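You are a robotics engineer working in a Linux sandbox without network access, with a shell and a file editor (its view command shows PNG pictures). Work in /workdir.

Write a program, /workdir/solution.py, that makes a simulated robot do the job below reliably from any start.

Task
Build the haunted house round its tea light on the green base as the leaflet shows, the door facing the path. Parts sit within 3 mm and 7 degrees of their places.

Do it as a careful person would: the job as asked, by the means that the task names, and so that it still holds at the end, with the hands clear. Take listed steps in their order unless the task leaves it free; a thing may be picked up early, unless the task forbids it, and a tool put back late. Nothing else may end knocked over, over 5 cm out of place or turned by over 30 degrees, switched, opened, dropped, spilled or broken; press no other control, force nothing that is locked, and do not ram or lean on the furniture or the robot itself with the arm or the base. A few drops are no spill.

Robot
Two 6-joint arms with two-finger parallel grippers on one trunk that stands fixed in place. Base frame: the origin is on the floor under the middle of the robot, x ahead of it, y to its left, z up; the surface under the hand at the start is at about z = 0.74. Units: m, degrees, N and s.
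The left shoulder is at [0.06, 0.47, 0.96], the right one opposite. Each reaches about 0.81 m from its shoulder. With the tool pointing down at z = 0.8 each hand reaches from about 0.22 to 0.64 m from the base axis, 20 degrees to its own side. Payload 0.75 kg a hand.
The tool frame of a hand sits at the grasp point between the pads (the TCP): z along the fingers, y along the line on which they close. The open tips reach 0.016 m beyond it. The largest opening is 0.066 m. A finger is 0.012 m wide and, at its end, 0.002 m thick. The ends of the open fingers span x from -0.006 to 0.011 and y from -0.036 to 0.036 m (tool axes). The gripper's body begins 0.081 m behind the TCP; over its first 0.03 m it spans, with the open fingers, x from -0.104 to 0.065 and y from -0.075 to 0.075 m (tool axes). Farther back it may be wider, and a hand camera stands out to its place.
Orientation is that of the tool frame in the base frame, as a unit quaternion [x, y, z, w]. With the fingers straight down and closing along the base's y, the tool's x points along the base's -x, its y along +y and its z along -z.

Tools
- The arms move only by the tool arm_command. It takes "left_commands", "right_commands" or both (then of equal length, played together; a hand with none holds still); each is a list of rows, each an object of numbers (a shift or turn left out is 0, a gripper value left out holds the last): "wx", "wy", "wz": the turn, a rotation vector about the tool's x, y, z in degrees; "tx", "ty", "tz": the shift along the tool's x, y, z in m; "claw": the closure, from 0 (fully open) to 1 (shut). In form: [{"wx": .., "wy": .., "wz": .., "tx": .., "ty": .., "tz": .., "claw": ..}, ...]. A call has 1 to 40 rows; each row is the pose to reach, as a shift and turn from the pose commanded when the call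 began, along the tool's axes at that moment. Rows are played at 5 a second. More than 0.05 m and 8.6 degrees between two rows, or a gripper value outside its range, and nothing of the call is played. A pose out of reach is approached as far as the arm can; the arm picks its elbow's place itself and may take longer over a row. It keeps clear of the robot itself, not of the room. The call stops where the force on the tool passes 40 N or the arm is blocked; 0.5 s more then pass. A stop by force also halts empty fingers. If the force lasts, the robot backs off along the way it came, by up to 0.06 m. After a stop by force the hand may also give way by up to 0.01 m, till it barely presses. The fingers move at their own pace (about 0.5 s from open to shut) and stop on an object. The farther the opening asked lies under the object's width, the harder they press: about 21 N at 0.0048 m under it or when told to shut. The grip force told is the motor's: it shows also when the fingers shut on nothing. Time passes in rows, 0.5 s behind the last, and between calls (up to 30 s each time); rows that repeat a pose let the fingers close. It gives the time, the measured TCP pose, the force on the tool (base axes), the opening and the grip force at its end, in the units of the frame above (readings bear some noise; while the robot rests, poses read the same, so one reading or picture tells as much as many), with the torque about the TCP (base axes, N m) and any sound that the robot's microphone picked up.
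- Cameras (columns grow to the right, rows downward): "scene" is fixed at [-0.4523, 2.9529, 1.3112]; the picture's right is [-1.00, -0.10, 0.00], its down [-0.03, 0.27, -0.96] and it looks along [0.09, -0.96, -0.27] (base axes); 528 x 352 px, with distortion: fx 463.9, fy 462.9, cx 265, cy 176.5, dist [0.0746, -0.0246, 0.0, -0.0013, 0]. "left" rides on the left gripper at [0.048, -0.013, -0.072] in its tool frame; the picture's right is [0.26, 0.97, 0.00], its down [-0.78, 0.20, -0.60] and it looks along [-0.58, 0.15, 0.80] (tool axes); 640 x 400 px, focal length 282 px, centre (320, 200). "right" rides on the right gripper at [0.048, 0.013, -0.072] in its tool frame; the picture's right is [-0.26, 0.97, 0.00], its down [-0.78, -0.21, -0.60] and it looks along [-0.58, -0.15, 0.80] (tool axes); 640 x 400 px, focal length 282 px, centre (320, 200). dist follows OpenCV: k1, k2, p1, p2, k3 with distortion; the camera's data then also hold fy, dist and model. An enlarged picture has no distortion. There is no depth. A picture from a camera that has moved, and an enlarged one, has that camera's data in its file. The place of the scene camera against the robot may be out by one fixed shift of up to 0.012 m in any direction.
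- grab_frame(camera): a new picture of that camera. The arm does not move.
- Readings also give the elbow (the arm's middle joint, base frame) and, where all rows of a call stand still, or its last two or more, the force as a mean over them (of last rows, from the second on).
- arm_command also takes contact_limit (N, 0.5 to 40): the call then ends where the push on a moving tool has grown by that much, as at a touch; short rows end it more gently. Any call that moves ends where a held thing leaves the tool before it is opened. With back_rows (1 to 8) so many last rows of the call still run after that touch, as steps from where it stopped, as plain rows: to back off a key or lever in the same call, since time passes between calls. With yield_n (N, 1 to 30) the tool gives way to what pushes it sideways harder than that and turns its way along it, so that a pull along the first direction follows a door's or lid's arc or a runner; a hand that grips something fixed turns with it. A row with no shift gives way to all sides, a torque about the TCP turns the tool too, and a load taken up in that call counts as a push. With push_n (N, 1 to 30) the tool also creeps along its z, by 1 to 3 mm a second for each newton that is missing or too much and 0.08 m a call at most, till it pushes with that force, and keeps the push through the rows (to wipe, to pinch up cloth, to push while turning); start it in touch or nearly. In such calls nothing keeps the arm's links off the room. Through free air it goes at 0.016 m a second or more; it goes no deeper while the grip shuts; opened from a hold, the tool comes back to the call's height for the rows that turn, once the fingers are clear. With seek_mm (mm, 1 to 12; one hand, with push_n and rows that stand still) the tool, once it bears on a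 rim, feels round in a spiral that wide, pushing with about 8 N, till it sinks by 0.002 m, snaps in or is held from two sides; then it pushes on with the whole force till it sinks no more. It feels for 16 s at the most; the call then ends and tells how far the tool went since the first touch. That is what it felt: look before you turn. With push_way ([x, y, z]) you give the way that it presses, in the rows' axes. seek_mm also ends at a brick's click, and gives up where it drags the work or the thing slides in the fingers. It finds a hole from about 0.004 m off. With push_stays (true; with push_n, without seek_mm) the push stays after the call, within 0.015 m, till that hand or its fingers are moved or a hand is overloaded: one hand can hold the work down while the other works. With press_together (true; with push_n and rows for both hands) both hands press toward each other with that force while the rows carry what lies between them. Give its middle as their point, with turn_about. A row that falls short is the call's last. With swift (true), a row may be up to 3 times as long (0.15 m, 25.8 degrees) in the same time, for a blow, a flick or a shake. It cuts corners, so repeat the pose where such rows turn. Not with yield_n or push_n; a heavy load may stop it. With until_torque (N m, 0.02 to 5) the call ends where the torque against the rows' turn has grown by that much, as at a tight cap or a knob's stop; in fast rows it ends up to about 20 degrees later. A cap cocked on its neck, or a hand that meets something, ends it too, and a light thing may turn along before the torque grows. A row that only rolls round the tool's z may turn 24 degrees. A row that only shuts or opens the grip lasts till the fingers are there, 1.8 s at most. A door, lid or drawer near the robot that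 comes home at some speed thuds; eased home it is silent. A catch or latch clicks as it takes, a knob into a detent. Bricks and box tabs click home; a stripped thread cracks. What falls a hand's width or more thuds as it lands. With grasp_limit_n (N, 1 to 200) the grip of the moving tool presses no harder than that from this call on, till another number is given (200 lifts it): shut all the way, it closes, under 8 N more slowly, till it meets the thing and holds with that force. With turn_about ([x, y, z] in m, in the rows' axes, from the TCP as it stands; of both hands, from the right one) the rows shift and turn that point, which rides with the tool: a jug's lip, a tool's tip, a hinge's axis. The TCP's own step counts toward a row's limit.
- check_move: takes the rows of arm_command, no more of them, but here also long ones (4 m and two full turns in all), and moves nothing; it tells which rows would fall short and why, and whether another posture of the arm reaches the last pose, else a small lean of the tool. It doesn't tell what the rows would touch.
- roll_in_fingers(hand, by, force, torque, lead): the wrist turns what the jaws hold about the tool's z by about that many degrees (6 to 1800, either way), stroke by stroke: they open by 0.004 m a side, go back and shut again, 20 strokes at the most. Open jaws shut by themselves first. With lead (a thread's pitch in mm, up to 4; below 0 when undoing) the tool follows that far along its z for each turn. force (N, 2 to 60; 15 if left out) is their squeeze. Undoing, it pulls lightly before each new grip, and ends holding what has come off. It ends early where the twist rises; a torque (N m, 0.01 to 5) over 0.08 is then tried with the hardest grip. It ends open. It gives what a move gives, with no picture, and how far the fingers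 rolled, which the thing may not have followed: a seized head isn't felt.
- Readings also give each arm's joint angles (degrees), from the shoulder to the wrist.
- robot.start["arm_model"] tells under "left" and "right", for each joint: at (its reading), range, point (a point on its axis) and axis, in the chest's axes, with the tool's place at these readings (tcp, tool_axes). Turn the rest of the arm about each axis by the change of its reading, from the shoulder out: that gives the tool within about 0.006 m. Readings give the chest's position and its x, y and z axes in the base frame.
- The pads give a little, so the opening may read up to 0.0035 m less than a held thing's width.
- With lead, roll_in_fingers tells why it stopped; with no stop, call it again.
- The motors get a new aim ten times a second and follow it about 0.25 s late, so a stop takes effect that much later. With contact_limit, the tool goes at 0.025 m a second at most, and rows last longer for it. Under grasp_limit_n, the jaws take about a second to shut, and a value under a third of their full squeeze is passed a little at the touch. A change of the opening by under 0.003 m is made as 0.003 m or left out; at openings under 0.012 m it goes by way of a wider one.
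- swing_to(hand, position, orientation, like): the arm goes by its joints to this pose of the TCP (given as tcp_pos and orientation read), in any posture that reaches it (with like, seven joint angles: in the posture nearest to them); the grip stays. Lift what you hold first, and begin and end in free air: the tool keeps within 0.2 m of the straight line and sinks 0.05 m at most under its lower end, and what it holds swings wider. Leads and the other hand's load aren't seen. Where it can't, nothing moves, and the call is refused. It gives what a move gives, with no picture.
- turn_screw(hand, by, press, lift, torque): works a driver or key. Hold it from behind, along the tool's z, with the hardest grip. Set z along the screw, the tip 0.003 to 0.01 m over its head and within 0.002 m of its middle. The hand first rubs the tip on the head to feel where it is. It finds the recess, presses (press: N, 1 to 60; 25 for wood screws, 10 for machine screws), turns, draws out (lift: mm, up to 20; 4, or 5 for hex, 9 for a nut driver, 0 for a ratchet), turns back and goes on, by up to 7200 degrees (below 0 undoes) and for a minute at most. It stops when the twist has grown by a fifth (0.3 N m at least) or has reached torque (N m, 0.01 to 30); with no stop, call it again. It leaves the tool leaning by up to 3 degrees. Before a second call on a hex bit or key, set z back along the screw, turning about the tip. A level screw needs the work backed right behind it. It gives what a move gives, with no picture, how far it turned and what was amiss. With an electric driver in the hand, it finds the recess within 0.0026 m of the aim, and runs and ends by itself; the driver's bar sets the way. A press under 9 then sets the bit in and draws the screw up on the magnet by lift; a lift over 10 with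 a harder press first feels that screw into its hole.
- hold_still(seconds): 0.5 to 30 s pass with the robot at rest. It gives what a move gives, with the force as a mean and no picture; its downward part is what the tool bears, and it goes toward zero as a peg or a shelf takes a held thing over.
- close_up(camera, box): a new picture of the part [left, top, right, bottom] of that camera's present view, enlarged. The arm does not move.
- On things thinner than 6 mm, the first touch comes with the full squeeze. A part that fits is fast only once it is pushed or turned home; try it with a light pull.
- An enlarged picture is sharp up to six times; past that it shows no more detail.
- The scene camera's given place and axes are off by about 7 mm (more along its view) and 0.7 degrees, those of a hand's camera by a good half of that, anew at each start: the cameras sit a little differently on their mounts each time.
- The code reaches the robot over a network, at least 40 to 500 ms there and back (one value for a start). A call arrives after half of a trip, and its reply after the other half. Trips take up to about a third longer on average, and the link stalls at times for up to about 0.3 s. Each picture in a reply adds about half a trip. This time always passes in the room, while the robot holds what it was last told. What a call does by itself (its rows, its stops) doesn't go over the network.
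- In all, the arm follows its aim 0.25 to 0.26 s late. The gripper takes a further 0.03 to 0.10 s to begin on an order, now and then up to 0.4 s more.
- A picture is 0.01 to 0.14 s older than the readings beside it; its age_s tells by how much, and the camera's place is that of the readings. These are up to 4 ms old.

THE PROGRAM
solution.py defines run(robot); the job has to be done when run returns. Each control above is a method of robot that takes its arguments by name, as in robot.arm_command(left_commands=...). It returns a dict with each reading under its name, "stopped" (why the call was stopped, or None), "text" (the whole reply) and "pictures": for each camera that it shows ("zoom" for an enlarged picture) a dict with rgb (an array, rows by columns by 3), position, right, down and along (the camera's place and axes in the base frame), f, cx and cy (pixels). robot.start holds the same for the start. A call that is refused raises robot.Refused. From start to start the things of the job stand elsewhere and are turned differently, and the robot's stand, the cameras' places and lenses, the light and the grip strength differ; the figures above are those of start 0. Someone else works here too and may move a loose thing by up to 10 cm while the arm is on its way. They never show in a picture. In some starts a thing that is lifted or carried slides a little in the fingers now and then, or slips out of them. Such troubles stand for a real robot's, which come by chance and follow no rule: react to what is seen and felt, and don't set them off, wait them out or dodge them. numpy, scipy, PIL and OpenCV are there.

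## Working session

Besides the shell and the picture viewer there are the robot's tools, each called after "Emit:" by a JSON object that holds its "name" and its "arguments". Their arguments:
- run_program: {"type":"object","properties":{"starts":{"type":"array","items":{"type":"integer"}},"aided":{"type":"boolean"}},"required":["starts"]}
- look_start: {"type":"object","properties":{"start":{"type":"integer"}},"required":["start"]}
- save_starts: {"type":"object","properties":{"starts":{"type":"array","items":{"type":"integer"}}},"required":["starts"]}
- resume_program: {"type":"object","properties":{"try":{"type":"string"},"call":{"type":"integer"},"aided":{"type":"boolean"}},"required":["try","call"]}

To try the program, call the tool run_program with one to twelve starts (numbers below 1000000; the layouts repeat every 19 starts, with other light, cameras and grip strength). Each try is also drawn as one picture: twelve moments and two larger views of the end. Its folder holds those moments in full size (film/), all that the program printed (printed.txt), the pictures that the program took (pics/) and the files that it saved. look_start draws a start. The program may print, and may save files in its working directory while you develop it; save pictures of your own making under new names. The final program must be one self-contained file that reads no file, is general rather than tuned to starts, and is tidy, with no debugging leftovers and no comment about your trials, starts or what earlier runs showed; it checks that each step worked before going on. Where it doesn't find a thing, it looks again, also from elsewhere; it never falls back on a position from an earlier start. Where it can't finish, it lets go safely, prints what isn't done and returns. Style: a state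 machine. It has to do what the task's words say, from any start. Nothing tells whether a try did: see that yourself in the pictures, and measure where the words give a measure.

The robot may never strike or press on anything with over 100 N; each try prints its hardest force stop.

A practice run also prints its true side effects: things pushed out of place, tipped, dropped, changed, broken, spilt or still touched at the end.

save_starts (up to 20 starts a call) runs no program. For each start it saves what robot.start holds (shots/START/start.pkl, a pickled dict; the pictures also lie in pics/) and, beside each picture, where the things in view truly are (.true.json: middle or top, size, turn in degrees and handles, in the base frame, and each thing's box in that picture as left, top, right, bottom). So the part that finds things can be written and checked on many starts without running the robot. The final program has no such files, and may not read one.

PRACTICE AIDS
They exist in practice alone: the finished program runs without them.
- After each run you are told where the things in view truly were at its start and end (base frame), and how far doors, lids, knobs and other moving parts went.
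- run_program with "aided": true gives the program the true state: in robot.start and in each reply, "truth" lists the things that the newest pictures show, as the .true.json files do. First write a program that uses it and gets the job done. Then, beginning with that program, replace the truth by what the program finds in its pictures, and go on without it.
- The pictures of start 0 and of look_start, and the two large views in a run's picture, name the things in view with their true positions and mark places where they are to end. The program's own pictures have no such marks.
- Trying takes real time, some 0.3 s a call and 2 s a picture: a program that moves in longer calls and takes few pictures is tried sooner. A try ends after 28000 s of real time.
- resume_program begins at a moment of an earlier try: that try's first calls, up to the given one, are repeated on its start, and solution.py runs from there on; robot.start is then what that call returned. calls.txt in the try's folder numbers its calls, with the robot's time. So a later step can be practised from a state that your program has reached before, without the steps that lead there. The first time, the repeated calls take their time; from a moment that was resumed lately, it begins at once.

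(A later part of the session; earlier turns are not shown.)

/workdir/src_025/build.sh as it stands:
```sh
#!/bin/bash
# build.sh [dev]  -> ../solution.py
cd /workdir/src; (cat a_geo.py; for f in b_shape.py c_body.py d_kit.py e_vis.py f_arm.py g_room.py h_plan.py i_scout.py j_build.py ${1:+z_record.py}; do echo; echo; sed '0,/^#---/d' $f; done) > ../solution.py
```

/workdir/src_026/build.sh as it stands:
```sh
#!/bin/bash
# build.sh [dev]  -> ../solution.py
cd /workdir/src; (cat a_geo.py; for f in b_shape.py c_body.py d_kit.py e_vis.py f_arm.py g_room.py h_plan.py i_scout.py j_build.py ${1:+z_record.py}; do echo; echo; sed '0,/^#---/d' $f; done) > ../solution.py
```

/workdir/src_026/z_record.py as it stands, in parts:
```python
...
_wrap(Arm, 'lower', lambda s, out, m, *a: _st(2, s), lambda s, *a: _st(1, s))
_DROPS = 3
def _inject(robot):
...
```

```bash
cd /workdir; cat src/i_scout.py src/g_room.py
```

```text
from h_plan import *
#---
# ---------------------------------------------------------------- finding things

class Scout:
    """Finds the things and keeps the room's knowledge of them true."""

    SURE = 5.5                                  # the worth of a fit that needs no closer look

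    def __init__(self, room, planner):
        self.room, self.planner = room, planner
        self.refuted = []

    def look(self, arm, points=None, border=0.0):
        return arm.picture(points, border).among([self.room.other(arm), self.room.deck])

    def fit(self, things, pictures, covs, doubt):
        """Fits these things together, each with what it bears."""
        room, fits = self.room, []
        for thing, cov in zip(things, covs):
            others = room.solids(room.stack(thing, things))
            fits.append(Fit([picture.among(others) for picture in pictures], room.whole(thing, things)[0], thing.pose, cov))
        return fit_edges(fits, doubt)

    def refit(self, thing, picture):
        """Corrects the pose of a thing that stands about where it is thought to; tells if it does."""
        fit = self.limbered(thing, *self.fit([thing], [picture], [level_spread(thing.pose, 4, 4, 0.7, 0.4)], 3 * MM))
        if not fit.good:
            poses = shift(thing.pose[:3, 3]) @ frame(rz(np.radians(np.arange(-45, 46, 7.5))) @ thing.pose[:3, :3])
            fit = self.limbered(thing, find(fit.pictures[0], *self.room.whole(thing), poses, 0.02, (10, 10, 0.7, 0.4)))
        if fit.good:
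            thing.put(fit.pose)
        return fit.good

    def recheck(self, thing, arm):
        """Looks by this arm, and if need be from elsewhere, whether a thing stands about where
        it is thought to; if not, it is lost."""
        if not self.refit(thing, self.look(arm, thing.points(), 0.03)):
            if not self.refit(thing, self.close_look(thing.points(), self.room.stack(thing), [arm.view().eye])):
                thing.lose()
        return not thing.lost

    def limbered(self, holder, fit):
        """The fit of a holder, made again after finding how the parts lean in its slots."""
        room = self.room
        parts = [part for part in room.stack(holder) if part.parent is holder and part.seat in room.slots]
        if not parts or fit.share < 0.45:
            return fit
        for part in parts:
            views = [picture.among([Body(room.whole(holder, [part])[0], fit.pose, 0)]) for picture in fit.pictures]
            poses = fit.pose @ part.seat.spot @ frame(rx(np.radians([0, -6, 6])))
            fits = [fit_edges([Fit(views, part.shape, pose, spread((0.7, 0.5, 0.5), (2, 0.7, 0.7)))], 2 * MM)[0] for pose in poses]
            best = max(fits, key=lambda each: each.worth + 0.5 * (each is fits[0]))
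            if best.good:
                part.place = inv(fit.pose) @ best.pose
        return fit_edges([Fit(fit.pictures, room.whole(holder)[0], fit.pose, level_spread(fit.pose, 1, 1, 0.7, 0.4))], 2 * MM)[0]

    # ---- lost things

    def match(self, picture, thing, at, rests, window, doubts=(30, 10, 1, 0.5)):
        """The best fit of a thing that lies near this point in one of these ways."""
        kind, (shape, colours) = thing.kind, self.room.whole(thing)
        yaws = np.radians(np.arange(-120, -59, 10) if kind is LEAFLET else np.arange(0, 360, 12))
        poses = [frame(rz(yaw), at) @ rest for rest in rests
                 for yaw in yaws[:len(yaws) if lean_of(rest) > DEG else len(yaws) // len(kind.turns) + 1]]
        return find(picture, shape, colours, poses, window, doubts)

    def refutals(self, thing, pose):
        """The eye points from which the thing has been looked for there in vain."""
        return [eye for kind, at, eye in self.refuted if kind is thing.kind and norm(at - apply(pose, kind.shape.middle)) < 0.03]

    def candidates(self, thing, pictures):
        """Fits of a lost thing in wide pictures; the best, and the nearest to where it was, come first."""
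        room, (shape, colours), found = self.room, self.room.whole(thing), []
        views, places = [picture.among(room.solids()) for picture in pictures], room.places()
        solids = [other for other in room.solids() if other.kind not in PLATES or other.kind.colours[0] in colours]
        fits = [self.match(view, thing, at, thing.kind.rests, 0.5 * shape.radius)
                for picture, view in zip(pictures, views) for at in picture.among(solids).hints(shape, colours, places)]
        if thing.place is not None:
            tops = [apply(plate.pose, 14 * MM * UP) for plate in solids if plate.kind in PLATES and norm((plate.pose - thing.pose)[:2, 3]) < 0.2]
            fits += [self.match(view, thing, top, [rest], 0.08) for view in views for top in tops if view.sees(top[None])[0]
                     for rest in thing.kind.rests]

        def rank(fit):
            return (0 if thing.place is None else 10 * norm((fit.pose - thing.pose)[:2, 3])) - fit.worth

        for fit in sorted(fits, key=rank):
            new = all(norm(apply(other.pose, shape.middle) - apply(fit.pose, shape.middle)) > 0.015 for other in found)
            if len(found) < 5 and new and len(self.refutals(thing, fit.pose)) < 2:
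                views.sort(key=lambda view: view is not fit.pictures[0])
                found += fit_edges([Fit(list(views), shape, fit.pose, level_spread(fit.pose, 5, 5, 1, 0.5))], 3 * MM)
        return sorted(found, key=rank)

    def close_look(self, points, without, used=()):
        """An enlarged picture of these points by the arm that is best placed for it."""
        options = [(*self.planner.lookout(arm, points, (0.22, 0.32, 0.42), without, None, used), arm)
                   for arm in self.room.arms if not arm.load]
        _, posture, arm = max(options, key=lambda option: option[0])
        if posture is not None:
            self.planner.go(arm, posture)
        return self.look(arm, points, 0.025)

    def confirm(self, thing, pose):
        """Looks closely whether a lost thing lies near this pose, and how."""
        room, kind, (shape, colours) = self.room, thing.kind, self.room.whole(thing)
        middle, used = apply(pose, kind.shape.middle), self.refutals(thing, pose)
        points, ground = Thing(kind, pose).points(), np.r_[middle[:2], apply(pose, shape.corners)[:, 2].min()]
        views = [self.close_look(points, [], used).among(room.solids())]
        fits = [self.match(views[0], thing, ground, [rest], 0.03) for rest in kind.rests]
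        fit = self.limbered(thing, max(fits, key=lambda fit: fit.worth + 0.3 * (fit is fits[0])))
        if fit.share < 0.8 and max(fit.tint(colours) for fit in fits) > 0.3:
            views.append(self.close_look(points, [], used + [views[0].eye]).among(room.solids()))
            lying = [fit_edges([Fit(views, shape, fit.pose, level_spread(fit.pose, 5, 5, 1, 0.5))], 3 * MM)[0] for fit in fits]
            leaning = tumble(views, shape, colours, pose) if len(kind.rests) > 1 else []
            leaning = [fit for fit in leaning if apply(fit.pose, shape.corners)[:, 2].min() > TABLE - 3 * MM]
            fit = max(lying + leaning, key=lambda fit: fit.worth + 0.4 * (fit in lying) - 9 * (fit.tint(colours) < 0.4))
        if fit.good and fit.worth > 1.5 and fit.tint(colours) >= 0.4:
            thing.put(fit.pose)
        else:
            self.refuted.append((kind, middle, views[0].eye))

    def try_seats(self, thing):
        """Looks whether a lost part sits in an empty seat near which it was last, or lies on that."""
        room, last = self.room, thing.pose
        for seat in room.empty(room.slots) + sum(room.steps_left()[:1], []):
            near = norm((seat.pose - last)[:2, 3]) < 0.025
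            if thing.lost and near and seat.kind is thing.kind and not seat.support.root.lost:
                thing.settle(seat)
                (seen, _, sits), = self.gauge([thing], [self.close_look(thing.points(), [thing])])
                if not (seen and sits):
                    thing.lose()
                    self.confirm(thing, raised(seat.pose, min(seat.entry, 10 * MM)))

    def seek(self, thing, pictures):
        """Looks for a lost thing in these pictures, and then closely at what resembles it."""
        for fit in self.candidates(thing, pictures)[:2]:
            if thing.lost and fit.worth > self.SURE:
                thing.put(fit.pose)
            elif thing.lost and fit.worth > -2 and fit.tint(self.room.whole(thing)[1]) > 0.3:
                self.confirm(thing, fit.pose)
        if thing.kind is WALL_RACK and not thing.lost:
            self.find_door(thing)

    def find_door(self, holder):
        """Makes sure, by looks at the walls' faces, at which end of their holder the door wall stands."""
        room, stack, pictures = self.room, self.room.stack(holder), []
        points, edge_on = np.vstack([thing.points(12) for thing in stack]), apply(holder.pose, grid((-0.2, 0, 0.2), [0], [0.22]))
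        for _ in range(3):
            pictures.append(self.close_look(points, stack, [*edge_on, *(picture.eye for picture in pictures)]))
            fits = []
            for turn in (0, np.pi):
                with room.supposing():
                    holder.put(holder.pose @ frame(rz(turn)))
                    fits.append(self.limbered(holder, *self.fit([holder], pictures, [level_spread(holder.pose, 4, 4, 0.7, 0.4)], 4 * MM)))
            if abs(fits[0].worth - fits[1].worth) > 2:
                break
        holder.put(max(fits, key=lambda fit: fit.worth).pose)

    def sweep(self, pictures, near=()):
        """Yields wide pictures: these, or else such as the arms can take at once, and then ever
        new ones of the places that have been seen least, above all near these points."""
        room, used = self.room, []
        arms, places = [arm for arm in room.arms if not arm.load], room.places()[::11] + 0.012 * UP
        places = places[room.gaps(places[:, None], np.zeros(1), room.solids(), False) > 0]
        wanted = np.ones(len(places)) + sum(30 * np.exp(-(norm((places - point)[:, :2]) / 0.15) ** 2) for point in near)
        close, pictures = cdist(places, places) < 0.08, pictures or [self.look(arm) for arm in arms]
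        for _ in range(14):
            yield pictures
            for picture in pictures:
                wanted[picture.among(room.solids()).sees(places) & (norm(places - picture.eye) < 0.5)] *= 0.3
            patch, pictures = np.flatnonzero(close[(close @ wanted).argmax()]), []
            for arm in arms:
                merit, posture = self.planner.lookout(arm, places[patch[np.argsort(-wanted[patch])[:30]]], (0.22, 0.3, 0.4), used=used)
                if merit > 0:
                    self.planner.go(arm, posture)
                    pictures.append(self.look(arm))
                    used = used[-5:] + [pictures[-1].eye]
            wanted[patch] *= 0.3

    # ---- calibration

    def study(self, calibration, picture):
        """Adds the base as this picture shows it to the calibration; tells whether it agrees."""
        base = self.room.base
        poses = base.pose @ frame(rz(np.radians([0, -4, 4, -8, 8])))
        fit = find(picture, BASE.shape, BASE.colours, poses, 0.04, (20, 4, 20, 4))
        agrees = fit.share > 0.78 and fit.count > 100 and calibration.add(picture, fit)
        if agrees:
            base.put(calibration.base)
        return agrees

    def calibrate(self, calibration, arm):
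        """Views the base from the postures that tell the most about the arm's errors."""
        room, used, wanted = self.room, [], 5
        while wanted and len(used) < 9:
            corners = apply(room.base.pose, BASE.shape.corners)
            postures = arm.chain.lookouts(corners.mean(0), (0.27, 0.33, 0.4, 0.48), (40, 52, 64, 78))
            postures = [q for q in postures[room.clearance(arm, postures) > 0.05]
                        if not DECK.shape.hides(arm.view(q).eye, corners, 5 * MM).any()]
            posture = max(postures, key=lambda q: calibration.worth(arm.side, q) - 0.5 * np.abs(q - arm.q).max()
                          - 9 * any(np.abs(q - other).max() < 25 * DEG for other in used))
            used.append(posture)
            self.planner.go(arm, posture)
            wanted -= self.study(calibration, self.look(arm, corners, 0.03))
        self.planner.go(arm, aside(arm))
        return wanted == 0

    # ---- parts in the hand and in the house

    def sight(self, arm, support):
        """Measures what the arm holds, together with a support if given; tells whether each was seen."""
        thing = arm.load
        things = [thing] + [support] * bool(support)
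        points = np.vstack([each.points() for each in things])
        pictures = [self.look(arm), self.look(self.room.other(arm), points, 0.012)]
        pad = adjoint(inv(thing.place) @ shift(PAD))
        covs = [pad @ spread((3, 1, 3), (2, 5, 2)) @ pad.T] + [level_spread(each.pose, 3, 2, 0.7, 0.4) for each in things[1:]]
        fits = self.fit(things, pictures, covs, 2.5 * MM)
        if fits[0].share < 0.75:
            thing.put(self.slid(fits[0], arm.pose @ shift(PAD), covs[0]).pose, arm)
        if support and not fits[1].good:
            self.refit(support.root, pictures[1])
        if min(fit.share for fit in fits) < 0.75:
            fits = self.fit(things, pictures, covs, 2 * MM)
        for each, fit in zip(things, fits):
            if fit.good:
                each.correct(fit.pose)
        return fits[0].good, fits[-1].good or not support

    def slid(self, fit, pad, cov):
        """The best fit of a held part that may have slid and turned between the pads."""
        best = fit
        for x, z, turn in np.r_[grid((0, -4, 4), (0, 4, 9), (0, -9, 9, -20, 20)), grid([0], (0, 6), range(-96, 97, 8))]:
            pose = pad @ frame(ry(turn * DEG), (x * MM, 0, z * MM)) @ inv(pad) @ fit.expected
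            if best.share < 0.8:
                best = max(best, *fit_edges([Fit(fit.pictures, fit.shape, pose, cov)], 3 * MM), key=lambda fit: fit.worth)
        return best

    def gauge(self, parts, pictures):
        """For each of these seated parts: whether it is seen, its pose, and whether it sits well."""
        supports = list(dict.fromkeys(part.parent for part in parts))
        for support in supports:
            fit, = self.fit([support], pictures, [level_spread(support.pose, 3, 2, 0.7, 0.4)], 4 * MM)
            if fit.good:
                support.correct(fit.pose)
            else:
                self.refit(support.root, pictures[-1])
        things = list(dict.fromkeys(supports + parts))
        covs = [spread(3, 3) if thing in parts else level_spread(thing.pose, 3, 2, 0.7, 0.4) for thing in things]
        fits = dict(zip(things, self.fit(things, pictures, covs, 2.5 * MM)))
        found = []
        for part in parts:
            fit, below = fits[part], fits[part.parent]
            middle = shift(part.shape.middle)
            off = untwist(inv((below if below.good else part.parent).pose @ part.seat.spot @ middle) @ fit.pose @ middle)
            found.append((fit.good, fit.pose, norm(off[:3]) < 2.5 * MM and norm(off[3:]) < 6 * DEG))
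        return found

    def verify(self, part, pictures):
        """Whether a part sits well, by these pictures and more if need be; if not, notes what has become of it."""
        points = np.r_[part.points(), part.parent.points()]
        for more in (2, 1, 0):
            (seen, pose, sits), = self.gauge([part], pictures)
            if seen and sits:
                return True
            if more:
                pictures = pictures + [self.close_look(points, [part], [picture.eye for picture in pictures])]
        if seen:
            part.put(pose)
        else:
            part.lose()
        return False
from f_arm import *
#---
# ---------------------------------------------------------------- the room

Body = collections.namedtuple('Body', 'shape pose berth')


class Thing:
    """A thing at a place on its parent: a holder, a part of the house, an arm, or else the room."""

    def __init__(self, kind, place=None, parent=None):
        self.kind, self.shape, self.place, self.parent = kind, kind.shape, place, parent
        self.berth = {LEAFLET: 8 * MM, DECK: 4 * MM}.get(kind, 0)
        self.lost = place is None
        self.seat = None

    @property
    def pose(self):
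        return self.parent.pose @ self.place if self.parent else self.place

    @property
    def root(self):
        """The thing at the bottom of its stack."""
        return self.parent.root if isinstance(self.parent, Thing) else self

    @property
    def upright(self):
        return lean_of(self.pose) < 12 * DEG

    def under(self, other):
        """Whether this is the other thing or bears it."""
        return other is self or isinstance(other.parent, Thing) and self.under(other.parent)

    def put(self, pose, parent=None):
        self.parent, self.seat, self.lost = parent, None, False
        self.correct(pose)

    def correct(self, pose):
        self.place = inv(self.parent.pose) @ pose if self.parent else pose

    def settle(self, seat):
        self.place, self.parent, self.seat, self.lost = seat.spot, seat.support, seat, False
        return self

    def lose(self):
        self.put(self.pose)
        self.lost = True

    def points(self, most=40):
        balls = self.kind.balls
        return apply(self.pose, balls[np.linspace(0, len(balls) - 1, most).astype(int), :3])


class Seat:
    """Where a part is to go: a spot on a support, or on the table if that is None."""

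    def __init__(self, kind, support, spot, entry=0.0):
        self.kind, self.support, self.spot, self.entry = kind, support, spot, entry

    @property
    def pose(self):
        return self.support.pose @ self.spot if self.support else self.spot


class Room:
    """What is known of the things, the arms and the table."""

    CELL = 5 * MM
    AXES = np.arange(0.15, 0.85, CELL), np.arange(-0.62, 0.62, CELL)

    def __init__(self, arms):
        self.arms = arms
        self.things = [Thing(kind) for kind in (BASE, LEAFLET, WALL_RACK, POST_RACK, STOREY, ROOF, LIGHT, CHIMNEY, CHIMNEY)]
        self.base, self.leaflet, self.deck = *self.things[:2], Thing(DECK, np.eye(4))
        self.slots = [Seat(kind, rack, place, 10 * MM) for rack in self.things for kind, place in RACKED.get(rack.kind, [])]
        self.things += [Thing(slot.kind).settle(slot) for slot in self.slots]
        self.steps = [[Seat(kind, self.every(support)[0], place, kind.entry) for kind, support, place in step]
                      for step in STEPS]
        self.cells = level(grid(*self.AXES), TABLE)
        self.bare = np.zeros([len(axis) for axis in self.AXES], bool)
        self.clutter = np.full(self.bare.shape, 0.025)          # how high unknown things may stand

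    def every(self, kind):
        return [thing for thing in self.things if thing.kind is kind]

    def empty(self, seats):
        return [seat for seat in seats if all(thing.seat is not seat for thing in self.things)]

    def steps_left(self):
        return [self.empty(step) for step in self.steps if self.empty(step)]

    def spare(self, kind):
        """The things of this kind that aren't yet part of the house."""
        return [thing for thing in self.every(kind) if not any(thing.seat in step for step in self.steps)]

    @contextlib.contextmanager
    def supposing(self):
        """Whatever is done to the things within is forgotten afterwards."""
        states = [dict(vars(thing)) for thing in self.things]
        yield
        for thing, state in zip(self.things, states):
            vars(thing).update(state)

    def other(self, arm):
        return self.arms[arm is self.arms[0]]

    def holder(self):
        return next((arm for arm in self.arms if arm.load), None)

    def solids(self, without=()):
        return [thing for thing in self.things + [self.deck] if not thing.root.lost and thing not in without]

    def stack(self, bottom, without=()):
        """A thing and all that it bears, but for the stacks of these others."""
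        return [thing for thing in self.things if bottom.under(thing) and not thing.lost or thing is bottom
                if not any(other is not bottom and bottom.under(other) and other.under(thing) for other in without)]

    def whole(self, bottom, without=()):
        """The shape and the colours of such a stack."""
        shape, stack = Shape(), self.stack(bottom, without)
        for thing in stack:
            local = np.eye(4)
            step = thing
            while step is not bottom:
                local, step = step.place @ local, step.parent
            shape.join(thing.shape, local)
        return shape, sorted({colour for thing in stack for colour in thing.kind.colours})

    def gaps(self, points, radii, bodies, table=True, enough=0.055):
        """The least gap, up to `enough`, between each set of balls and these bodies, or the table
        with what may be on it."""
        gap, squares = np.full(points.shape[:-1], enough), np.einsum('...k,...k', points, points)
        if table:
            gap = np.minimum(gap, points[..., 2] - TABLE - (radii > 0.01) * self.read(self.clutter, points) - radii)
        for body in bodies:
            shape, pose, reach = body.shape, body.pose, radii + body.berth
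            middle = apply(pose, shape.middle)
            near = squares - points @ (2 * middle) < (shape.radius + reach + enough) ** 2 - middle @ middle
            if near.any():
                reach = np.broadcast_to(reach, near.shape)[near]
                gap[near] = np.minimum(gap[near], shape.clearance(apply(inv(pose), points[near]), reach + enough) - reach)
        return gap.min(-1)

    def clearance(self, arm, postures):
        """How clear the arm is of all else; it keeps high and near while things are unknown."""
        points, radii = arm.chain.body(postures, arm.balls())
        gap = self.gaps(points, radii, self.solids([arm.load]) + [self.other(arm)])
        if any(thing.lost for thing in self.things):
            gap = np.minimum(gap, (points[..., 2] - radii).min(-1) - TABLE - 0.09)
        if self.leaflet.lost:
            gap = np.minimum(gap, 0.6 - (points[..., 0] + radii).max(-1))
        return gap

    def places(self):
        """Points all over the table and the plates on it, as far as an arm reaches."""
        reached = cdist(self.cells[:, :2], [at[:2] for at in SHOULDER.values()]).min(1) < 0.78
        places = self.cells[reached & ((self.cells[:, :2] > WORKTOP[0] - 0.02) & (self.cells[:, :2] < WORKTOP[1])).all(1)]
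        for plate in self.solids():
            if plate.kind in PLATES:
                places[plate.shape.clearance(apply(inv(plate.pose), places + 5 * MM * UP)) < 0, 2] += 14 * MM
        return places

    def chart(self, pictures):
        """Notes where these pictures show the table bare, or a known thing on it."""
        for picture in pictures:
            seen = picture.among([self.leaflet] * (not self.leaflet.lost)).sees(self.cells)
            self.bare.ravel()[seen] |= picture.shows(['table'], picture.project(self.cells[seen]))
        self.bare |= self.distances(self.solids([self.leaflet, self.deck])) < 0.02
        self.clutter = np.where(self.leeway([]) < 0.025, 0.025, 0.002)

    def distances(self, things):
        """A map of how far the cells of the table are from these things."""
        covered = np.zeros(self.bare.shape, np.uint8)
        for thing in things:
            cv2.fillConvexPoly(covered, cv2.convexHull(self.cell_of(apply(thing.pose, thing.shape.corners))[:, ::-1]), 1)
        return cv2.distanceTransform(1 - covered, cv2.DIST_L2, 5) * self.CELL

    def leeway(self, things):
        """The same, but also from all that isn't bare table."""
        bare = cv2.morphologyEx(self.bare.astype(np.uint8), cv2.MORPH_CLOSE, np.ones((5, 5)))
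        bare[[0, -1]] = bare[:, [0, -1]] = 0
        return np.minimum(cv2.distanceTransform(bare, cv2.DIST_L2, 5) * self.CELL, self.distances(things))

    def cell_of(self, points):
        cells = (points[..., :2] - [axis[0] for axis in self.AXES]) / self.CELL
        return np.clip(cells.round(), 0, np.subtract(self.bare.shape, 1)).astype(np.int32)

    def read(self, chart, points):
        cells = self.cell_of(points)
        return chart[cells[..., 0], cells[..., 1]]
```

```bash
cd /workdir; cat src/e_vis.py src/b_shape.py
```

```text
from d_kit import *
#---
# ---------------------------------------------------------------- pictures

# Hue (degrees), saturation and brightness of each colour, taking the table for white.
COLOURS = {'green': ((75, 130), (0.33, 1), (0.15, 9)), 'purple': ((240, 305), (0.24, 1), (0.1, 9)),
           'red': ((-15, 10), (0.33, 1), (0.2, 9)), 'brown': ((8, 35), (0.28, 1), (0.1, 0.7)),
           'orange': ((12, 60), (0.3, 1), (0.4, 9)), 'dark': ((-40, 320), (0, 0.5), (0, 0.45)),
           'grey': ((-40, 320), (0, 0.2), (0.3, 0.8)), 'cream': ((-40, 320), (0, 0.3), (1.1, 9)),
           'table': ((-40, 320), (0, 0.17), (0.62, 1.25))}
WORKTOP = np.array([[0.2, -0.56], [0.78, 0.56]])


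class View:
    """What a hand camera sees from one pose of its tool."""

    def __init__(self, tool, mount, fingers):
        self.f, self.centre, self.size = FOCAL, np.array([319.5, 199.5]), np.array([640, 400])
        self.fingers, self.blockers = fingers, []
        self.put(tool, mount)

    def put(self, tool, mount):
        self.tool, self.camera = tool, tool @ mount
        self.eye, self.inward = self.camera[:3, 3], inv(self.camera)

    def among(self, bodies):
        """The same view with these bodies in the way, too."""
        view = copy.copy(self)
        view.blockers = self.blockers + [(body.shape, body.pose) for body in bodies]
        return view

    def project(self, points):
        P = apply(self.inward, points)
        return P[..., :2] / np.maximum(P[..., 2:], 1e-3) * self.f + self.centre

    def onto(self, uv, height=TABLE):
        """Where the rays through these pixels come down to a height, or else end far off."""
        xy = (np.asarray(uv, float) - self.centre) / self.f
        rays = xy @ self.camera[:3, :2].T + self.camera[:3, 2]
        return self.eye + rays / np.maximum(rays[..., 2:] / (height - self.eye[2]), 0.5)

    def scale(self, point):
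        """Pixels to the metre at this point."""
        return self.f / np.maximum(apply(self.inward, point)[..., 2], 0.02)

    def sees(self, points):
        uv = self.project(points)
        seen = ((uv >= 3) & (uv <= self.size - 4)).all(-1) & (apply(self.inward, points)[:, 2] > 0.02)
        for shape, pose in [(self.fingers, self.tool)] + self.blockers:
            if seen.any():
                back = inv(pose)
                margin = MM if shape is self.fingers else 0.2 * MM
                seen[seen] = ~shape.hides(apply(back, self.eye), apply(back, points[seen]), margin)
        return seen

    def edge_points(self, shape, pose, spacing=6.0):
        """Points on the shape's visible edges (own frame), their normals in the picture,
        and whether they lie on its outline, where the normal points outward."""
        eye = apply(inv(pose), self.eye)
        a, b, n1, n2 = shape.edges.transpose(1, 0, 2)
        sight = unit(eye - (a + b) / 2)
        f1, f2 = (n1 * sight).sum(1), (n2 * sight).sum(1)
        outline = (f1 > 0) != (f2 > 0)
        shown = outline | (shape.marked & (np.minimum(f1, f2) > 0.1))
        run = self.project(apply(pose, b)) - self.project(apply(pose, a))
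        due = np.where(shown & (norm(run) > 0.7), np.minimum(norm(run), 1500) / spacing, 0)
        count = np.diff(np.r_[0, np.cumsum(due)].round()).astype(int)
        k = np.repeat(np.arange(len(a)), count)
        s = (np.arange(len(k)) - np.repeat(np.cumsum(count) - count, count) + 0.5) / count[k]
        points = a[k] + s[:, None] * (b - a)[k]
        seen = self.sees(apply(pose, points))
        seen[seen] = ~shape.hides(eye, points[seen], -0.3 * MM)
        k, points = k[seen], points[seen]
        normals = unit(run)[k][:, ::-1] * [1, -1]
        outward = self.project(apply(pose, points + 1e-4 * (n1 + n2)[k])) - self.project(apply(pose, points))
        normals[(outward * normals).sum(1) < 0] *= -1
        return points, normals, outline[k]

    def rates(self, pose, points, normals):
        """How fast these edge points move along their normals as the pose is twisted."""
        seen = self.inward @ pose
        P = apply(seen, points)
        grad = np.c_[normals, -(P[:, :2] * normals).sum(1) / P[:, 2]] * (self.f / P[:, 2:]) @ seen[:3, :3]
        return np.c_[grad, np.cross(points, grad)]

    def jitter(self, pose):
        """The covariance that the doubt about the camera's own pose lends to a pose seen by it."""
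        lever = adjoint(inv(pose) @ self.camera)
        return lever @ spread(0.2, 0.05) @ lever.T


class Picture(View):
    def __init__(self, data, side, q, tool, mount, fingers, white):
        super().__init__(tool, mount, fingers)
        self.side, self.q = side, q
        self.rgb = np.ascontiguousarray(np.asarray(data['rgb'])[..., :3])
        self.f, self.centre = float(data['f']), np.array([data['cx'], data['cy']], float) - 0.5
        self.size = np.array(self.rgb.shape[1::-1])
        self.smooth = cv2.GaussianBlur(self.rgb.astype(np.float32), (0, 0), 0.8)
        self.white = self.table_colour(white)
        self.hsv = cv2.cvtColor(cv2.GaussianBlur(self.smooth, (0, 0), 0.8) / self.white, cv2.COLOR_RGB2HSV)
        self.hsv[self.hsv[..., 0] > 320, 0] -= 360
        self.hsv[..., 2] /= self.shade()

    def pixels(self, step):
        return np.stack(np.meshgrid(*[np.arange(step // 2, n, step) for n in self.size]), -1)

    def colour_at(self, uv):
        return cv2.remap(self.smooth, uv.astype(np.float32), None, cv2.INTER_LINEAR, borderMode=cv2.BORDER_REPLICATE)

    def table_colour(self, earlier):
        uv = self.pixels(8)
        at = self.onto(uv)[..., :2]
        colours = self.colour_at(uv)[((at > WORKTOP[0]) & (at < WORKTOP[1])).all(-1)]
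        ratios = colours / earlier
        pale = colours[(ratios.min(1) > 0.7 * ratios.max(1)) & (ratios.max(1) > 0.55)]
        return np.median(pale[pale.sum(1) >= np.median(pale.sum(1))], 0) if len(pale) > 200 else earlier

    def shade(self):
        """How bright the table is round each pixel."""
        bright = self.hsv[4::8, 4::8, 2]
        pale = np.float32((self.hsv[4::8, 4::8, 1] < 0.17) & (bright > 0.55))
        weight, total = (cv2.GaussianBlur(image, (0, 0), self.f / 80) + 0.02 for image in (pale, pale * bright))
        return cv2.resize(total / weight, tuple(self.size))

    def mask(self, colours):
        return np.any([cv2.inRange(self.hsv, *np.array(COLOURS[name], float).T) for name in colours], 0)

    def shows(self, colours, uv):
        """Which of these pixels have one of the colours."""
        u, v = np.clip(uv.round().astype(int), 0, self.size - 1).T
        return self.mask(colours)[v, u]

    def hints(self, shape, colours, places):
        """The few among these places on the table where such a thing may stand, the likeliest first."""
        uv = self.pixels(4)
        free = self.sees(self.onto(uv).reshape(-1, 3)).reshape(uv.shape[:2]).astype(np.uint8)
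        free = cv2.resize(cv2.erode(free, np.ones((3, 3))), tuple(self.size), interpolation=cv2.INTER_NEAREST)
        sums = np.dstack([cv2.integral(free), cv2.integral(free * self.mask(colours))])
        middles = places + UP * shape.middle[2]
        at, half = self.project(middles), 0.6 * shape.radius * self.scale(middles)[:, None]

        def box(half):
            (a, b), (c, d) = np.clip([at - half, at + half], 0, self.size).round().astype(int).transpose(0, 2, 1)
            return sums[d, c] - sums[d, a] - sums[b, c] + sums[b, a]

        inner, ring = box(half), box(1.9 * half) - box(1.2 * half)
        score = inner[:, 1] / (inner[:, 0] + 1) - 1.5 * ring[:, 1] / (ring[:, 0] + 1)
        score[inner[:, 0] < 2.4 * half[:, 0] ** 2] = 0
        found = []
        while score.max() > 0.1 and len(found) < 3:
            found.append(places[score.argmax()])
            score[norm(places - found[-1]) < shape.radius] = 0
        return found

    def steps(self, uv, normals, reach):
        """The strongest steps of colour across each point: offsets (px) and strengths."""
        t = np.arange(-reach - 2, reach + 3.0)
        line = uv[:, None] + t[:, None] * normals[:, None]
        colour = sum(self.colour_at(line + k * normals[:, None, ::-1] * [1, -1]) for k in (-1.5, 0, 1.5)) / 3
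        g = norm(colour[:, 2:] - colour[:, :-2]) / 2
        left, mid, right = g[:, :-2], g[:, 1:-1], g[:, 2:]
        peak = np.where((mid > left) & (mid >= right) & (mid > 1.5), mid, 0)
        offset = t[2:-2] + 0.5 * (left - right) / np.minimum(left - 2 * mid + right, -1e-6)
        best = np.argsort(-peak, 1)[:, :4]
        return np.take_along_axis(offset, best, 1), np.take_along_axis(peak, best, 1)


class Trace:
    """A shape's edge points in one picture, each with the steps of colour near it."""

    def __init__(self, picture, shape, pose, reach):
        self.picture = picture
        self.spacing = np.clip(shape.radius * picture.scale(apply(pose, shape.middle)) / 12, 2, 6)
        self.points, self.normals, _ = picture.edge_points(shape, pose, self.spacing)
        if len(self.points):
            self.uv = picture.project(apply(pose, self.points))
            self.offsets, strengths = picture.steps(self.uv, self.normals, reach)
            self.trust = strengths / (strengths + 5) * np.sqrt(strengths / np.maximum(strengths[:, :1], 1e-6))

    def misfit(self, pose, scale):
        """How far each point lies from its likeliest step (px), and how much that counts."""
        moved = ((self.picture.project(apply(pose, self.points)) - self.uv) * self.normals).sum(1)
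        errors = moved[:, None] - self.offsets
        weights = self.trust * np.clip(1 - (errors / scale) ** 2, 0, 1) ** 2
        return errors[np.arange(len(errors)), weights.argmax(1)], weights.max(1)


class Fit:
    """A shape's pose in some pictures; it is expected near a pose that is good to `cov`."""

    def __init__(self, pictures, shape, pose, cov, expected=None):
        self.pictures, self.shape, self.pose, self.cov = pictures, shape, pose, cov
        self.expected, self.prior = pose if expected is None else expected, np.linalg.inv(cov)
        self.count = self.met = 0               # edge points looked for, and found

    @property
    def share(self):
        return self.met / (self.count + 4)

    @property
    def good(self):
        return self.share > 0.62 and self.count > 30

    @property
    def worth(self):
        return (self.met / (self.count + 4) - 0.55) * np.sqrt(self.count)

    def tint(self, colours):
        """How much of the shape's rim has these colours in the first picture."""
        picture = self.pictures[0]
        points, normals, outline = picture.edge_points(self.shape, self.pose, 3)
        inside = picture.project(apply(self.pose, points)) - 2.5 * normals
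        return picture.shows(colours, inside[outline]).sum() / (outline.sum() + 1)


def fit_edges(fits, doubt):
    """Moves the shapes, which may be off by `doubt`, till their edges lie on those of the
    pictures. All cameras but the first may give a little."""
    cameras = [picture.camera for picture in fits[0].pictures]
    drifts = np.zeros((len(cameras), 6))
    prior = block_diag(*[fit.prior for fit in fits], *[np.linalg.inv(spread(1, 0.15) * (1 if k else 1e-6))
                                                       for k in range(len(cameras))])
    first = int(np.clip(doubt * fits[0].pictures[0].scale(fits[0].pose[:3, 3]), 4, 24))

    def seen(i, k):
        return cameras[k] @ twist(drifts[k]) @ inv(cameras[k]) @ fits[i].pose

    for reach in sorted({first, (first + 4) // 2, (first + 12) // 4, 4, 3}, reverse=True):
        traces = [(i, k, Trace(picture, fit.shape, seen(i, k), reach))
                  for i, fit in enumerate(fits) for k, picture in enumerate(fit.pictures)]
        for scale in np.array([1.3, 1.0, 0.75, 0.55, 0.5]) * reach:
            H = prior.copy()
            g = prior @ np.r_[[untwist(inv(fit.expected) @ fit.pose) for fit in fits], drifts].ravel()
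            tally = np.zeros((len(fits), 2), int)
            for i, k, trace in traces:
                if len(trace.points):
                    pose = seen(i, k)
                    e, w = trace.misfit(pose, scale)
                    J = trace.picture.rates(pose, trace.points, trace.normals)
                    J = np.c_[J, J @ adjoint(inv(pose) @ cameras[k])]
                    weighted = J.T * w * trace.spacing / 1.5 / scale ** 2
                    used = np.r_[6 * i + np.arange(6), 6 * (len(fits) + k) + np.arange(6)]
                    H[np.ix_(used, used)] += weighted @ J
                    g[used] += weighted @ e
                    tally[i] += len(e), ((w > 0.08) & (np.abs(e) < 1.2)).sum()
            cov = np.linalg.inv(H)
            steps = -(cov @ g).reshape(-1, 6)
            drifts += steps[len(fits):]
            for i, fit in enumerate(fits):
                fit.pose, fit.cov = fit.pose @ twist(steps[i]), cov[6 * i:6 * i + 6, 6 * i:6 * i + 6]
                fit.count, fit.met = tally[i]
    return fits


def search(picture, shape, colours, poses, window, fineness=32):
    """Slides the shape on the level by up to `window` from each of these poses, which lie
    together, to where it suits the picture best. Returns the scores and the poses."""
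    scores, poses = np.full(len(poses), -1.0), np.array(poses)
    middle = apply(poses[0], shape.middle)
    scale = picture.scale(middle)
    cell = max(1.0, shape.radius * scale / fineness)
    n = int(np.ceil(window * scale / cell))
    half = int(1.6 * shape.radius * scale / cell) + 5
    corner = picture.project(middle) - (half + n) * cell
    if not np.all(np.abs(corner) < 3000):
        return scores, poses
    warp = np.c_[np.eye(2), -corner] / cell
    size = (2 * (half + n) + 1,) * 2
    small, tint = (cv2.warpAffine(cv2.GaussianBlur(image, (0, 0), 0.45 * cell), warp, size,
                                  borderMode=cv2.BORDER_REPLICATE)
                   for image in (picture.smooth, picture.mask(colours).astype(np.float32)))
    gy, gx = np.gradient(small, axis=(0, 1))
    across = np.array([norm(gx * np.cos(a) + gy * np.sin(a)) for a in np.arange(8) * np.pi / 8], np.float32)
    most = across.max(0) + 1e-6
    answers = [cv2.blur(cv2.dilate(a, np.ones((3, 3))), (3, 3)) for a in (across / most) ** 8 * most ** 2 / (most ** 2 + 25)]
    windows = sliding_window_view(np.array(answers + [tint]), (2 * n + 1,) * 2, (1, 2))

    def mean(layer, at):
        u, v = np.clip(at.round().astype(int) - n, 0, 2 * half).T
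        return windows[layer, v, u].sum(0) / (len(at) + 6)

    for k, pose in enumerate(poses):
        points, normals, outline = picture.edge_points(shape, pose, min(fineness / 12, 2.5) * cell)
        at = (picture.project(apply(pose, points)) - corner) / cell
        way = np.round(np.arctan2(normals[:, 1], normals[:, 0]) * 8 / np.pi).astype(int) % 8
        score = mean(way, at) + 0.4 * mean(8, (at - 1.5 * normals)[outline]) - 0.2 * mean(8, (at + 2 * normals)[outline])
        v, u = np.unravel_index(score.argmax(), score.shape)
        here = apply(pose, shape.middle)
        scores[k] = score.max()
        pose[:3, 3] += picture.onto(picture.project(here) + (np.array([u, v]) - n) * cell, here[2]) - here
    return scores, poses


def find(picture, shape, colours, poses, window, doubts):
    """The best fit that a search from these poses leads to; `doubts` as for level_spread."""
    scores, poses = search(picture, shape, colours, poses, window)
    return max((fit_edges([Fit([picture], shape, pose, level_spread(pose, *doubts))], shape.radius / 10)[0]
                for pose in poses[np.argsort(-scores)[:4]]), key=lambda fit: fit.worth)


def search_both(pictures, shape, colours, poses, window, fineness):
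    """The poses, each put where the searches in two pictures agree, the best first."""
    scores, found = zip(*[search(picture, shape, colours, poses, window, fineness) for picture in pictures])
    middles = apply(np.array(found), shape.middle[None])[..., 0, :]
    rays = unit(middles - [[picture.eye] for picture in pictures])
    across = np.eye(3) * 1.001 - rays[..., None] * rays[..., None, :]
    meeting = np.linalg.solve(across.sum(0), (across @ middles[..., None]).sum(0))[..., 0]
    apart = norm(np.cross(rays, meeting - middles)).sum(0) / shape.radius
    return (shift(meeting - middles[0]) @ found[0])[np.argsort(apart - np.sum(scores, 0))]


def tumble(pictures, shape, colours, near):
    """Fits, in two pictures, of a shape that lies near this pose at whatever slant."""
    chance, middle, fits = np.random.default_rng(0), shift(shape.middle), []

    def turned(pose, quaternions):
        return np.r_[[pose], pose @ middle @ frame(Rotation.from_quat(quaternions).as_matrix()) @ inv(middle)]

    def jostled(pose, turn, count):
        return turned(pose, np.c_[chance.normal(0, turn * DEG / 2, (count, 3)), np.ones(count)])

    for poses, tries in ((jostled(near, 15, 80), 3), (turned(near, chance.normal(size=(700, 4))), 8)):
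        for pose in search_both(pictures, shape, colours, poses, 0.03, 12)[:tries]:
            for fineness, turn in ((16, 10), (24, 5), (32, 2.5)):
                pose = search_both(pictures, shape, colours, jostled(pose, turn, 24), shape.radius / 4, fineness)[0]
            fits += fit_edges([Fit(pictures, shape, pose, spread(5, 8))], shape.radius / 10)
    flipped = turned(max(fits, key=lambda fit: fit.worth).pose, np.eye(4)[:3])[1:]
    return fits + [fit_edges([Fit(pictures, shape, pose, spread(5, 8))], shape.radius / 10)[0] for pose in flipped]
from a_geo import *
#---
# ---------------------------------------------------------------- shapes

def rect(w, d, x=0.0, y=0.0, r=0.0, n=5):
    """The outline of a rectangle about (x, y), with corners of n points rounded by r."""
    out = []
    for k, (sx, sy) in enumerate([(1, 1), (-1, 1), (-1, -1), (1, -1)]):
        for a in (k + np.linspace(0, 1, n if r else 1)) * np.pi / 2:
            out.append([x + sx * (w / 2 - r) + r * np.cos(a), y + sy * (d / 2 - r) + r * np.sin(a)])
    return np.array(out)


def circle(r, x=0.0, y=0.0, n=32):
    a = np.arange(n) * 2 * np.pi / n
    return np.c_[x + r * np.cos(a), y + r * np.sin(a)]


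def arch(w, bottom, top, x=0.0):
    bow = circle(w / 2, x, top - w / 2, 20)[:11]
    return np.vstack([[x + w / 2, bottom], bow, [x - w / 2, bottom]])


def mirrored(half):
    """An outline from its right half, listed from the bottom up."""
    half = np.array(half, float)
    return np.vstack([half, half[half[:, 0] > 0][::-1] * [-1, 1]])


def level(outline, z):
    return np.c_[outline, np.full(len(outline), float(z))]


def upright(outline, y):
    return np.c_[outline[:, 0], np.full(len(outline), float(y)), outline[:, 1]]


def area_normal(ring):
    return unit(np.cross(ring, np.roll(ring, -1, 0)).sum(0))


class Shape:
    """A body as edges to find in pictures and as convex lumps that hide and collide."""

    def __init__(self):
        self.edges = np.zeros((0, 4, 3))        # two ends and the normals of the two faces
        self.marked = np.zeros(0, bool)         # shows even where it is no outline
        self.lumps = []                         # corners of each
        self.planes, self.starts = np.zeros((0, 4)), []

    def add_edges(self, a, b, n1, n2, marked=None):
        rows = np.stack(np.broadcast_arrays(a * MM, b * MM, n1, n2), 1)
        if marked is None:
            marked = (rows[:, 2] * rows[:, 3]).sum(1) < np.cos(35 * DEG)
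        self.edges = np.concatenate([self.edges, rows])
        self.marked = np.r_[self.marked, np.broadcast_to(marked, len(rows))]

    def add_lumps(self, lumps, planes, starts):
        self.starts += [len(self.planes) + k for k in starts]
        self.planes = np.vstack([self.planes, planes])
        self.lumps += lumps
        self.corners = np.vstack(self.lumps)
        self.low, self.high = self.corners.min(0), self.corners.max(0)
        self.middle = (self.low + self.high) / 2
        self.radius = norm(self.corners - self.middle).max()
        return self

    def lump(self, *rings):
        points = np.vstack(rings) * MM
        hull = ConvexHull(points)
        box = np.r_[np.c_[np.eye(3), -points.max(0)], np.c_[-np.eye(3), points.min(0)]]
        planes = np.unique(np.r_[hull.equations, box].round(6), axis=0)
        return self.add_lumps([points[hull.vertices]], planes, [0])

    def loft(self, *rings, ends=(True, True), marked=None, convex=True):
        """The body through these outlines, which follow each other along their normal."""
        rings = np.array(rings)
        if area_normal(rings[0]) @ (rings[-1].mean(0) - rings[0].mean(0)) < 0:
            rings = rings[:, ::-1]
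        ahead = np.roll(rings, -1, 1)
        sides = unit(np.cross(ahead[:-1] - rings[1:], ahead[1:] - rings[:-1]))
        faces = [-area_normal(rings[0])] + list(sides) + [area_normal(rings[-1])]
        for k in range(len(rings)):
            if (k > 0 or ends[0]) and (k < len(rings) - 1 or ends[1]):
                self.add_edges(rings[k], ahead[k], faces[k], faces[k + 1], marked)
        for k, side in enumerate(sides):
            self.add_edges(rings[k], rings[k + 1], side, np.roll(side, 1, 0), marked)
        return self.lump(*rings) if convex else self

    def cutout(self, outline, thickness):
        """A flat figure that stands in the x-z plane."""
        front, back = upright(outline, -thickness / 2), upright(outline, thickness / 2)
        self.loft(front, back, convex=False)
        for corners in Delaunay(outline).simplices:
            middle = tuple(outline[corners].mean(0))
            if cv2.pointPolygonTest(outline.astype(np.float32), middle, True) > 0.05:
                self.lump(front[corners], back[corners])
        return self

    def mark(self, ring, normal=UP, closed=True):
        """An outline on a face: paint, or the rim of a socket."""
        a, b = (ring, np.roll(ring, -1, 0)) if closed else (ring[:-1], ring[1:])
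        self.add_edges(a, b, normal, normal, True)
        return self

    def mark_faces(self, outline, y, turn=0.0, closed=True):
        """The same outline on the front and on the back."""
        for k in (-1, 1):
            self.mark(upright(outline, k * y) @ rz(turn).T, k * rz(turn)[:, 1], closed)
        return self

    def join(self, other, pose):
        """Takes in another shape that stands at this pose."""
        edges = other.edges @ pose[:3, :3].T
        edges[:, :2] += pose[:3, 3]
        self.edges, self.marked = np.r_[self.edges, edges], np.r_[self.marked, other.marked]
        return self.add_lumps([apply(pose, c) for c in other.lumps], other.planes @ inv(pose), other.starts)

    def clearance(self, points, enough=0.06):
        """About how far these points lie outside the body, exactly only up to `enough`."""
        gap = functools.reduce(np.maximum, (np.abs(points - self.middle) - (self.high - self.middle)).T).T
        near = gap < enough
        if near.any():
            each = np.split(self.planes[:, :3] @ points[near].T + self.planes[:, 3:], self.starts[1:])
            gap[near] = np.min([lump.max(0) for lump in each], 0)
        return gap

    def hides(self, eye, points, margin):
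        """Which points lie behind the body, grown by margin, as seen from eye."""
        rays = points - eye
        nearest = np.clip(rays @ (self.middle - eye) / (rays * rays).sum(1), 0, 1)
        hidden = norm(eye + nearest[:, None] * rays - self.middle) < self.radius + 2 * abs(margin)
        if hidden.any():
            rate = rays[hidden] @ self.planes[:, :3].T
            rate[np.abs(rate) < 1e-12] = 1e-12
            t = (margin - self.planes[:, :3] @ eye - self.planes[:, 3]) / rate
            enter = np.maximum.reduceat(np.where(rate < 0, t, 0.0), self.starts, 1)
            leave = np.minimum.reduceat(np.where(rate > 0, t, 1.0), self.starts, 1)
            hidden[hidden] = (np.maximum(enter, 0) < np.minimum(leave, 1)).any(1)
        return hidden

    def filling(self, step):
        """Points of a grid of about that step which lie in the body."""
        counts = np.ceil((self.high - self.low) / step).astype(int)
        points = grid(*[np.linspace(a, b, 2 * n + 1)[1::2] for a, b, n in zip(self.low, self.high, counts)])
        return points[self.clearance(points) < 0]
```

```bash
cd /workdir; cat tools/dry.py | head -40; cat tools/ds.py; cat tools/dump.py; sed -i 's/^_DROPS = 3/_DROPS = 0/' src/z_record.py; src/build.sh dev; python3 -m py_compile solution.py && echo ok; python3 -m pyflakes solution.py 2>&1 | head
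```

```text
"""the whole state machine on a true room with a perfect arm and no vision: tests ways"""
from sim import *
import j_build as J, f_arm
from j_build import *
def dry(n):
    room=room_of(n)
    class R: start=pickle.load(open(f'/workdir/shots/{n}/start.pkl','rb')); Refused=KeyError
    b=Builder(R); b.room=room; b.planner=Planner(room); b.scout=Scout(room,b.planner); b.calibration.views=[1]; st=dict(calls=0,noway=0,rot=0,mingap=1)
    def travel(s,route,pace=.04,opening=None):
        st['calls']+=1; st['rot']+=np.abs(np.diff(np.r_[[s.q],route],axis=0)).max(1).sum(); s.q=np.array(route[-1])
        P,r=s.chain.body(s.q,s.balls()); st['mingap']=min(st['mingap'],room.gaps(P,r,[room.other(s)],False))
    def grip(s,o): s.width=o or b.move.width; s.opening=s.width
    def to(s,tip,goal,*a): s.q=s.chain.joints(shift(goal-apply(s.pose,tip))@s.pose); return 0
    Arm.travel,Arm.grip,Arm.home_in,Arm.lower,Arm.relax=travel,grip,to,to,lambda s:0
    Scout.look=lambda *a:None; Scout.refit=lambda *a:True; Scout.gauge=lambda s,parts,p:[(1,0,1)]*len(parts)
    def sight(s,*a):
        m=b.move
        P=np.r_[m.thing.points()]; st.setdefault('seen',[]).append(room.other(m.arm).view().among(room.solids([m.thing])+[m.arm]).sees(P).mean()); return 1,1
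    Scout.sight=sight
    Builder.inspect=lambda s:s.park
    way=Planner.way
    def w(s,a,g):
        o=way(s,a,g); st['noway']+=not o; return o
    b.planner.way=lambda a,g:w(b.planner,a,g)
    low=b.planner.low_route; st['low']=[]
    def lw(a,s,g):
        t=time.time(); r=low(a,s,g); z=apply(a.chain.tool(np.array([s]+(r or [g])))@a.load.place,a.load.shape.corners)[...,2].min(1)-TABLE
        st['low'].append(f"{a.load.kind.name[:4]}:{'' if r else 'NO '}{z.mean()*1000:.0f}/{z.max()*1000:.0f}/{time.time()-t:.1f}s"); return r
    b.planner.low_route=lw
    if os.environ.get('V'):
        ap=b.approach
        def approach():
            m=b.move; print(f' {time.time()-t0:.0f}s',m.thing.kind.name,m.arm.side,'%.2f'%m.cost,'w%.0f'%(m.width*1000),'tilt %.0f>%.0f'%(tilt(m.pick),tilt(m.seat.pose@m.grip) if m.seat else 0),m.thing.pose[:3,3]*1000,'l%.0f'%(lean_of(m.thing.pose)/DEG),'->',m.seat.pose[:3,3]*1000,'l%.0f'%(lean_of(m.seat.pose)/DEG),flush=True); return ap()
        b.approach=approach
    b.survey=b.choose; t0=time.time(); b.run()
    print(n,'calls',st['calls'],'noway',st['noway'],'rot %.0f'%(st['rot']/DEG),'mingap %.0f'%(st['mingap']*1000),'seen',np.array(st.get('seen',[])).round(1),'%.0fs'%(time.time()-t0),' '.join(st['low']),'site',room.base.pose[:2,3]*1000,flush=True)
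for n in map(int,sys.argv[1:]): dry(n)
"""rebuild pictures and rooms from dump.py's data with the current source"""
from rp import *
import j_build as M
from j_build import *
def data(run,n): return pickle.load(open(f'/workdir/tools/data/{run}_{n}.pkl','rb'))
def scene(e,errors=None):
    class R: start=pickle.load(open('/workdir/shots/0/start.pkl','rb')); Refused=KeyError
    b=Builder(R); room=b.room; b.calibration.adopt(e['errors'] if errors is None else errors,None,None); arms={a.side:a for a in room.arms}
    a=arms[e['side']]; o=room.other(a); a.q,a.opening,o.q,o.opening=e['q'],e['opening'],e['oq'],e['oopening']
    for t,(name,lost,place,parent) in zip(room.things,e['things']):
        t.lost,t.place,t.parent=lost,place,(None if parent is None else arms[parent] if isinstance(parent,str) else room.things[parent])
        t.seat=next((s for s in room.slots+sum(room.steps,[]) if s.support is t.parent and s.kind is t.kind and norm((s.spot-t.place)[:3,3])<0.004),None)
    p=Picture(dict(rgb=e['rgb'],f=e['f'],cx=e['centre'][0]+.5,cy=e['centre'][1]+.5),a.side,a.q,a.pose,a.chain.mount,finger_shape(a.opening),e['white']); p.call=e['call']
    return b,p.among([o,room.deck])
"""dump.py run start until: all pictures of a run with the room's state at the time -> data/run_start.pkl"""
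from replay import *
import sys
run,n=int(sys.argv[1]),int(sys.argv[2]); until=int(sys.argv[3]) if len(sys.argv)>3 else 10**9
d=f'../runs/{run:03d}_start{n}'; S=module(d); out=[]; plain=S.Scout.look; match=S.Scout.match; M=[]
def look(s,arm,*a,**k):
    p=plain(s,arm,*a,**k); r=s.room; o=r.other(arm); i=len(S._REC.log)-1
    out.append(dict(call=i,side=arm.side,q=p.q,rgb=p.rgb,f=p.f,centre=p.centre,white=p.white,opening=arm.opening,errors=arm.calibration.errors,
      oq=o.q,oopening=o.opening,things=[(t.kind.name,t.lost,None if t.place is None else t.place,r.things.index(t.parent) if t.parent in r.things else getattr(t.parent,'side',None)) for t in r.things]))
    return p
def mt(s,p,t,at,rests,w,*a):
    f=match(s,p,t,at,rests,w,*a)
    if w==.02: M.append((len(S._REC.log)-1,t.kind.name,at,f.pose,f.share))
    return f
S.Scout.look=look; S.Scout.match=mt
replay(S,d,until); os.makedirs('data',exist_ok=True); pickle.dump((out,M),open(f'data/{run}_{n}.pkl','wb'))
ok
python3.13: No module named pyflakes
```

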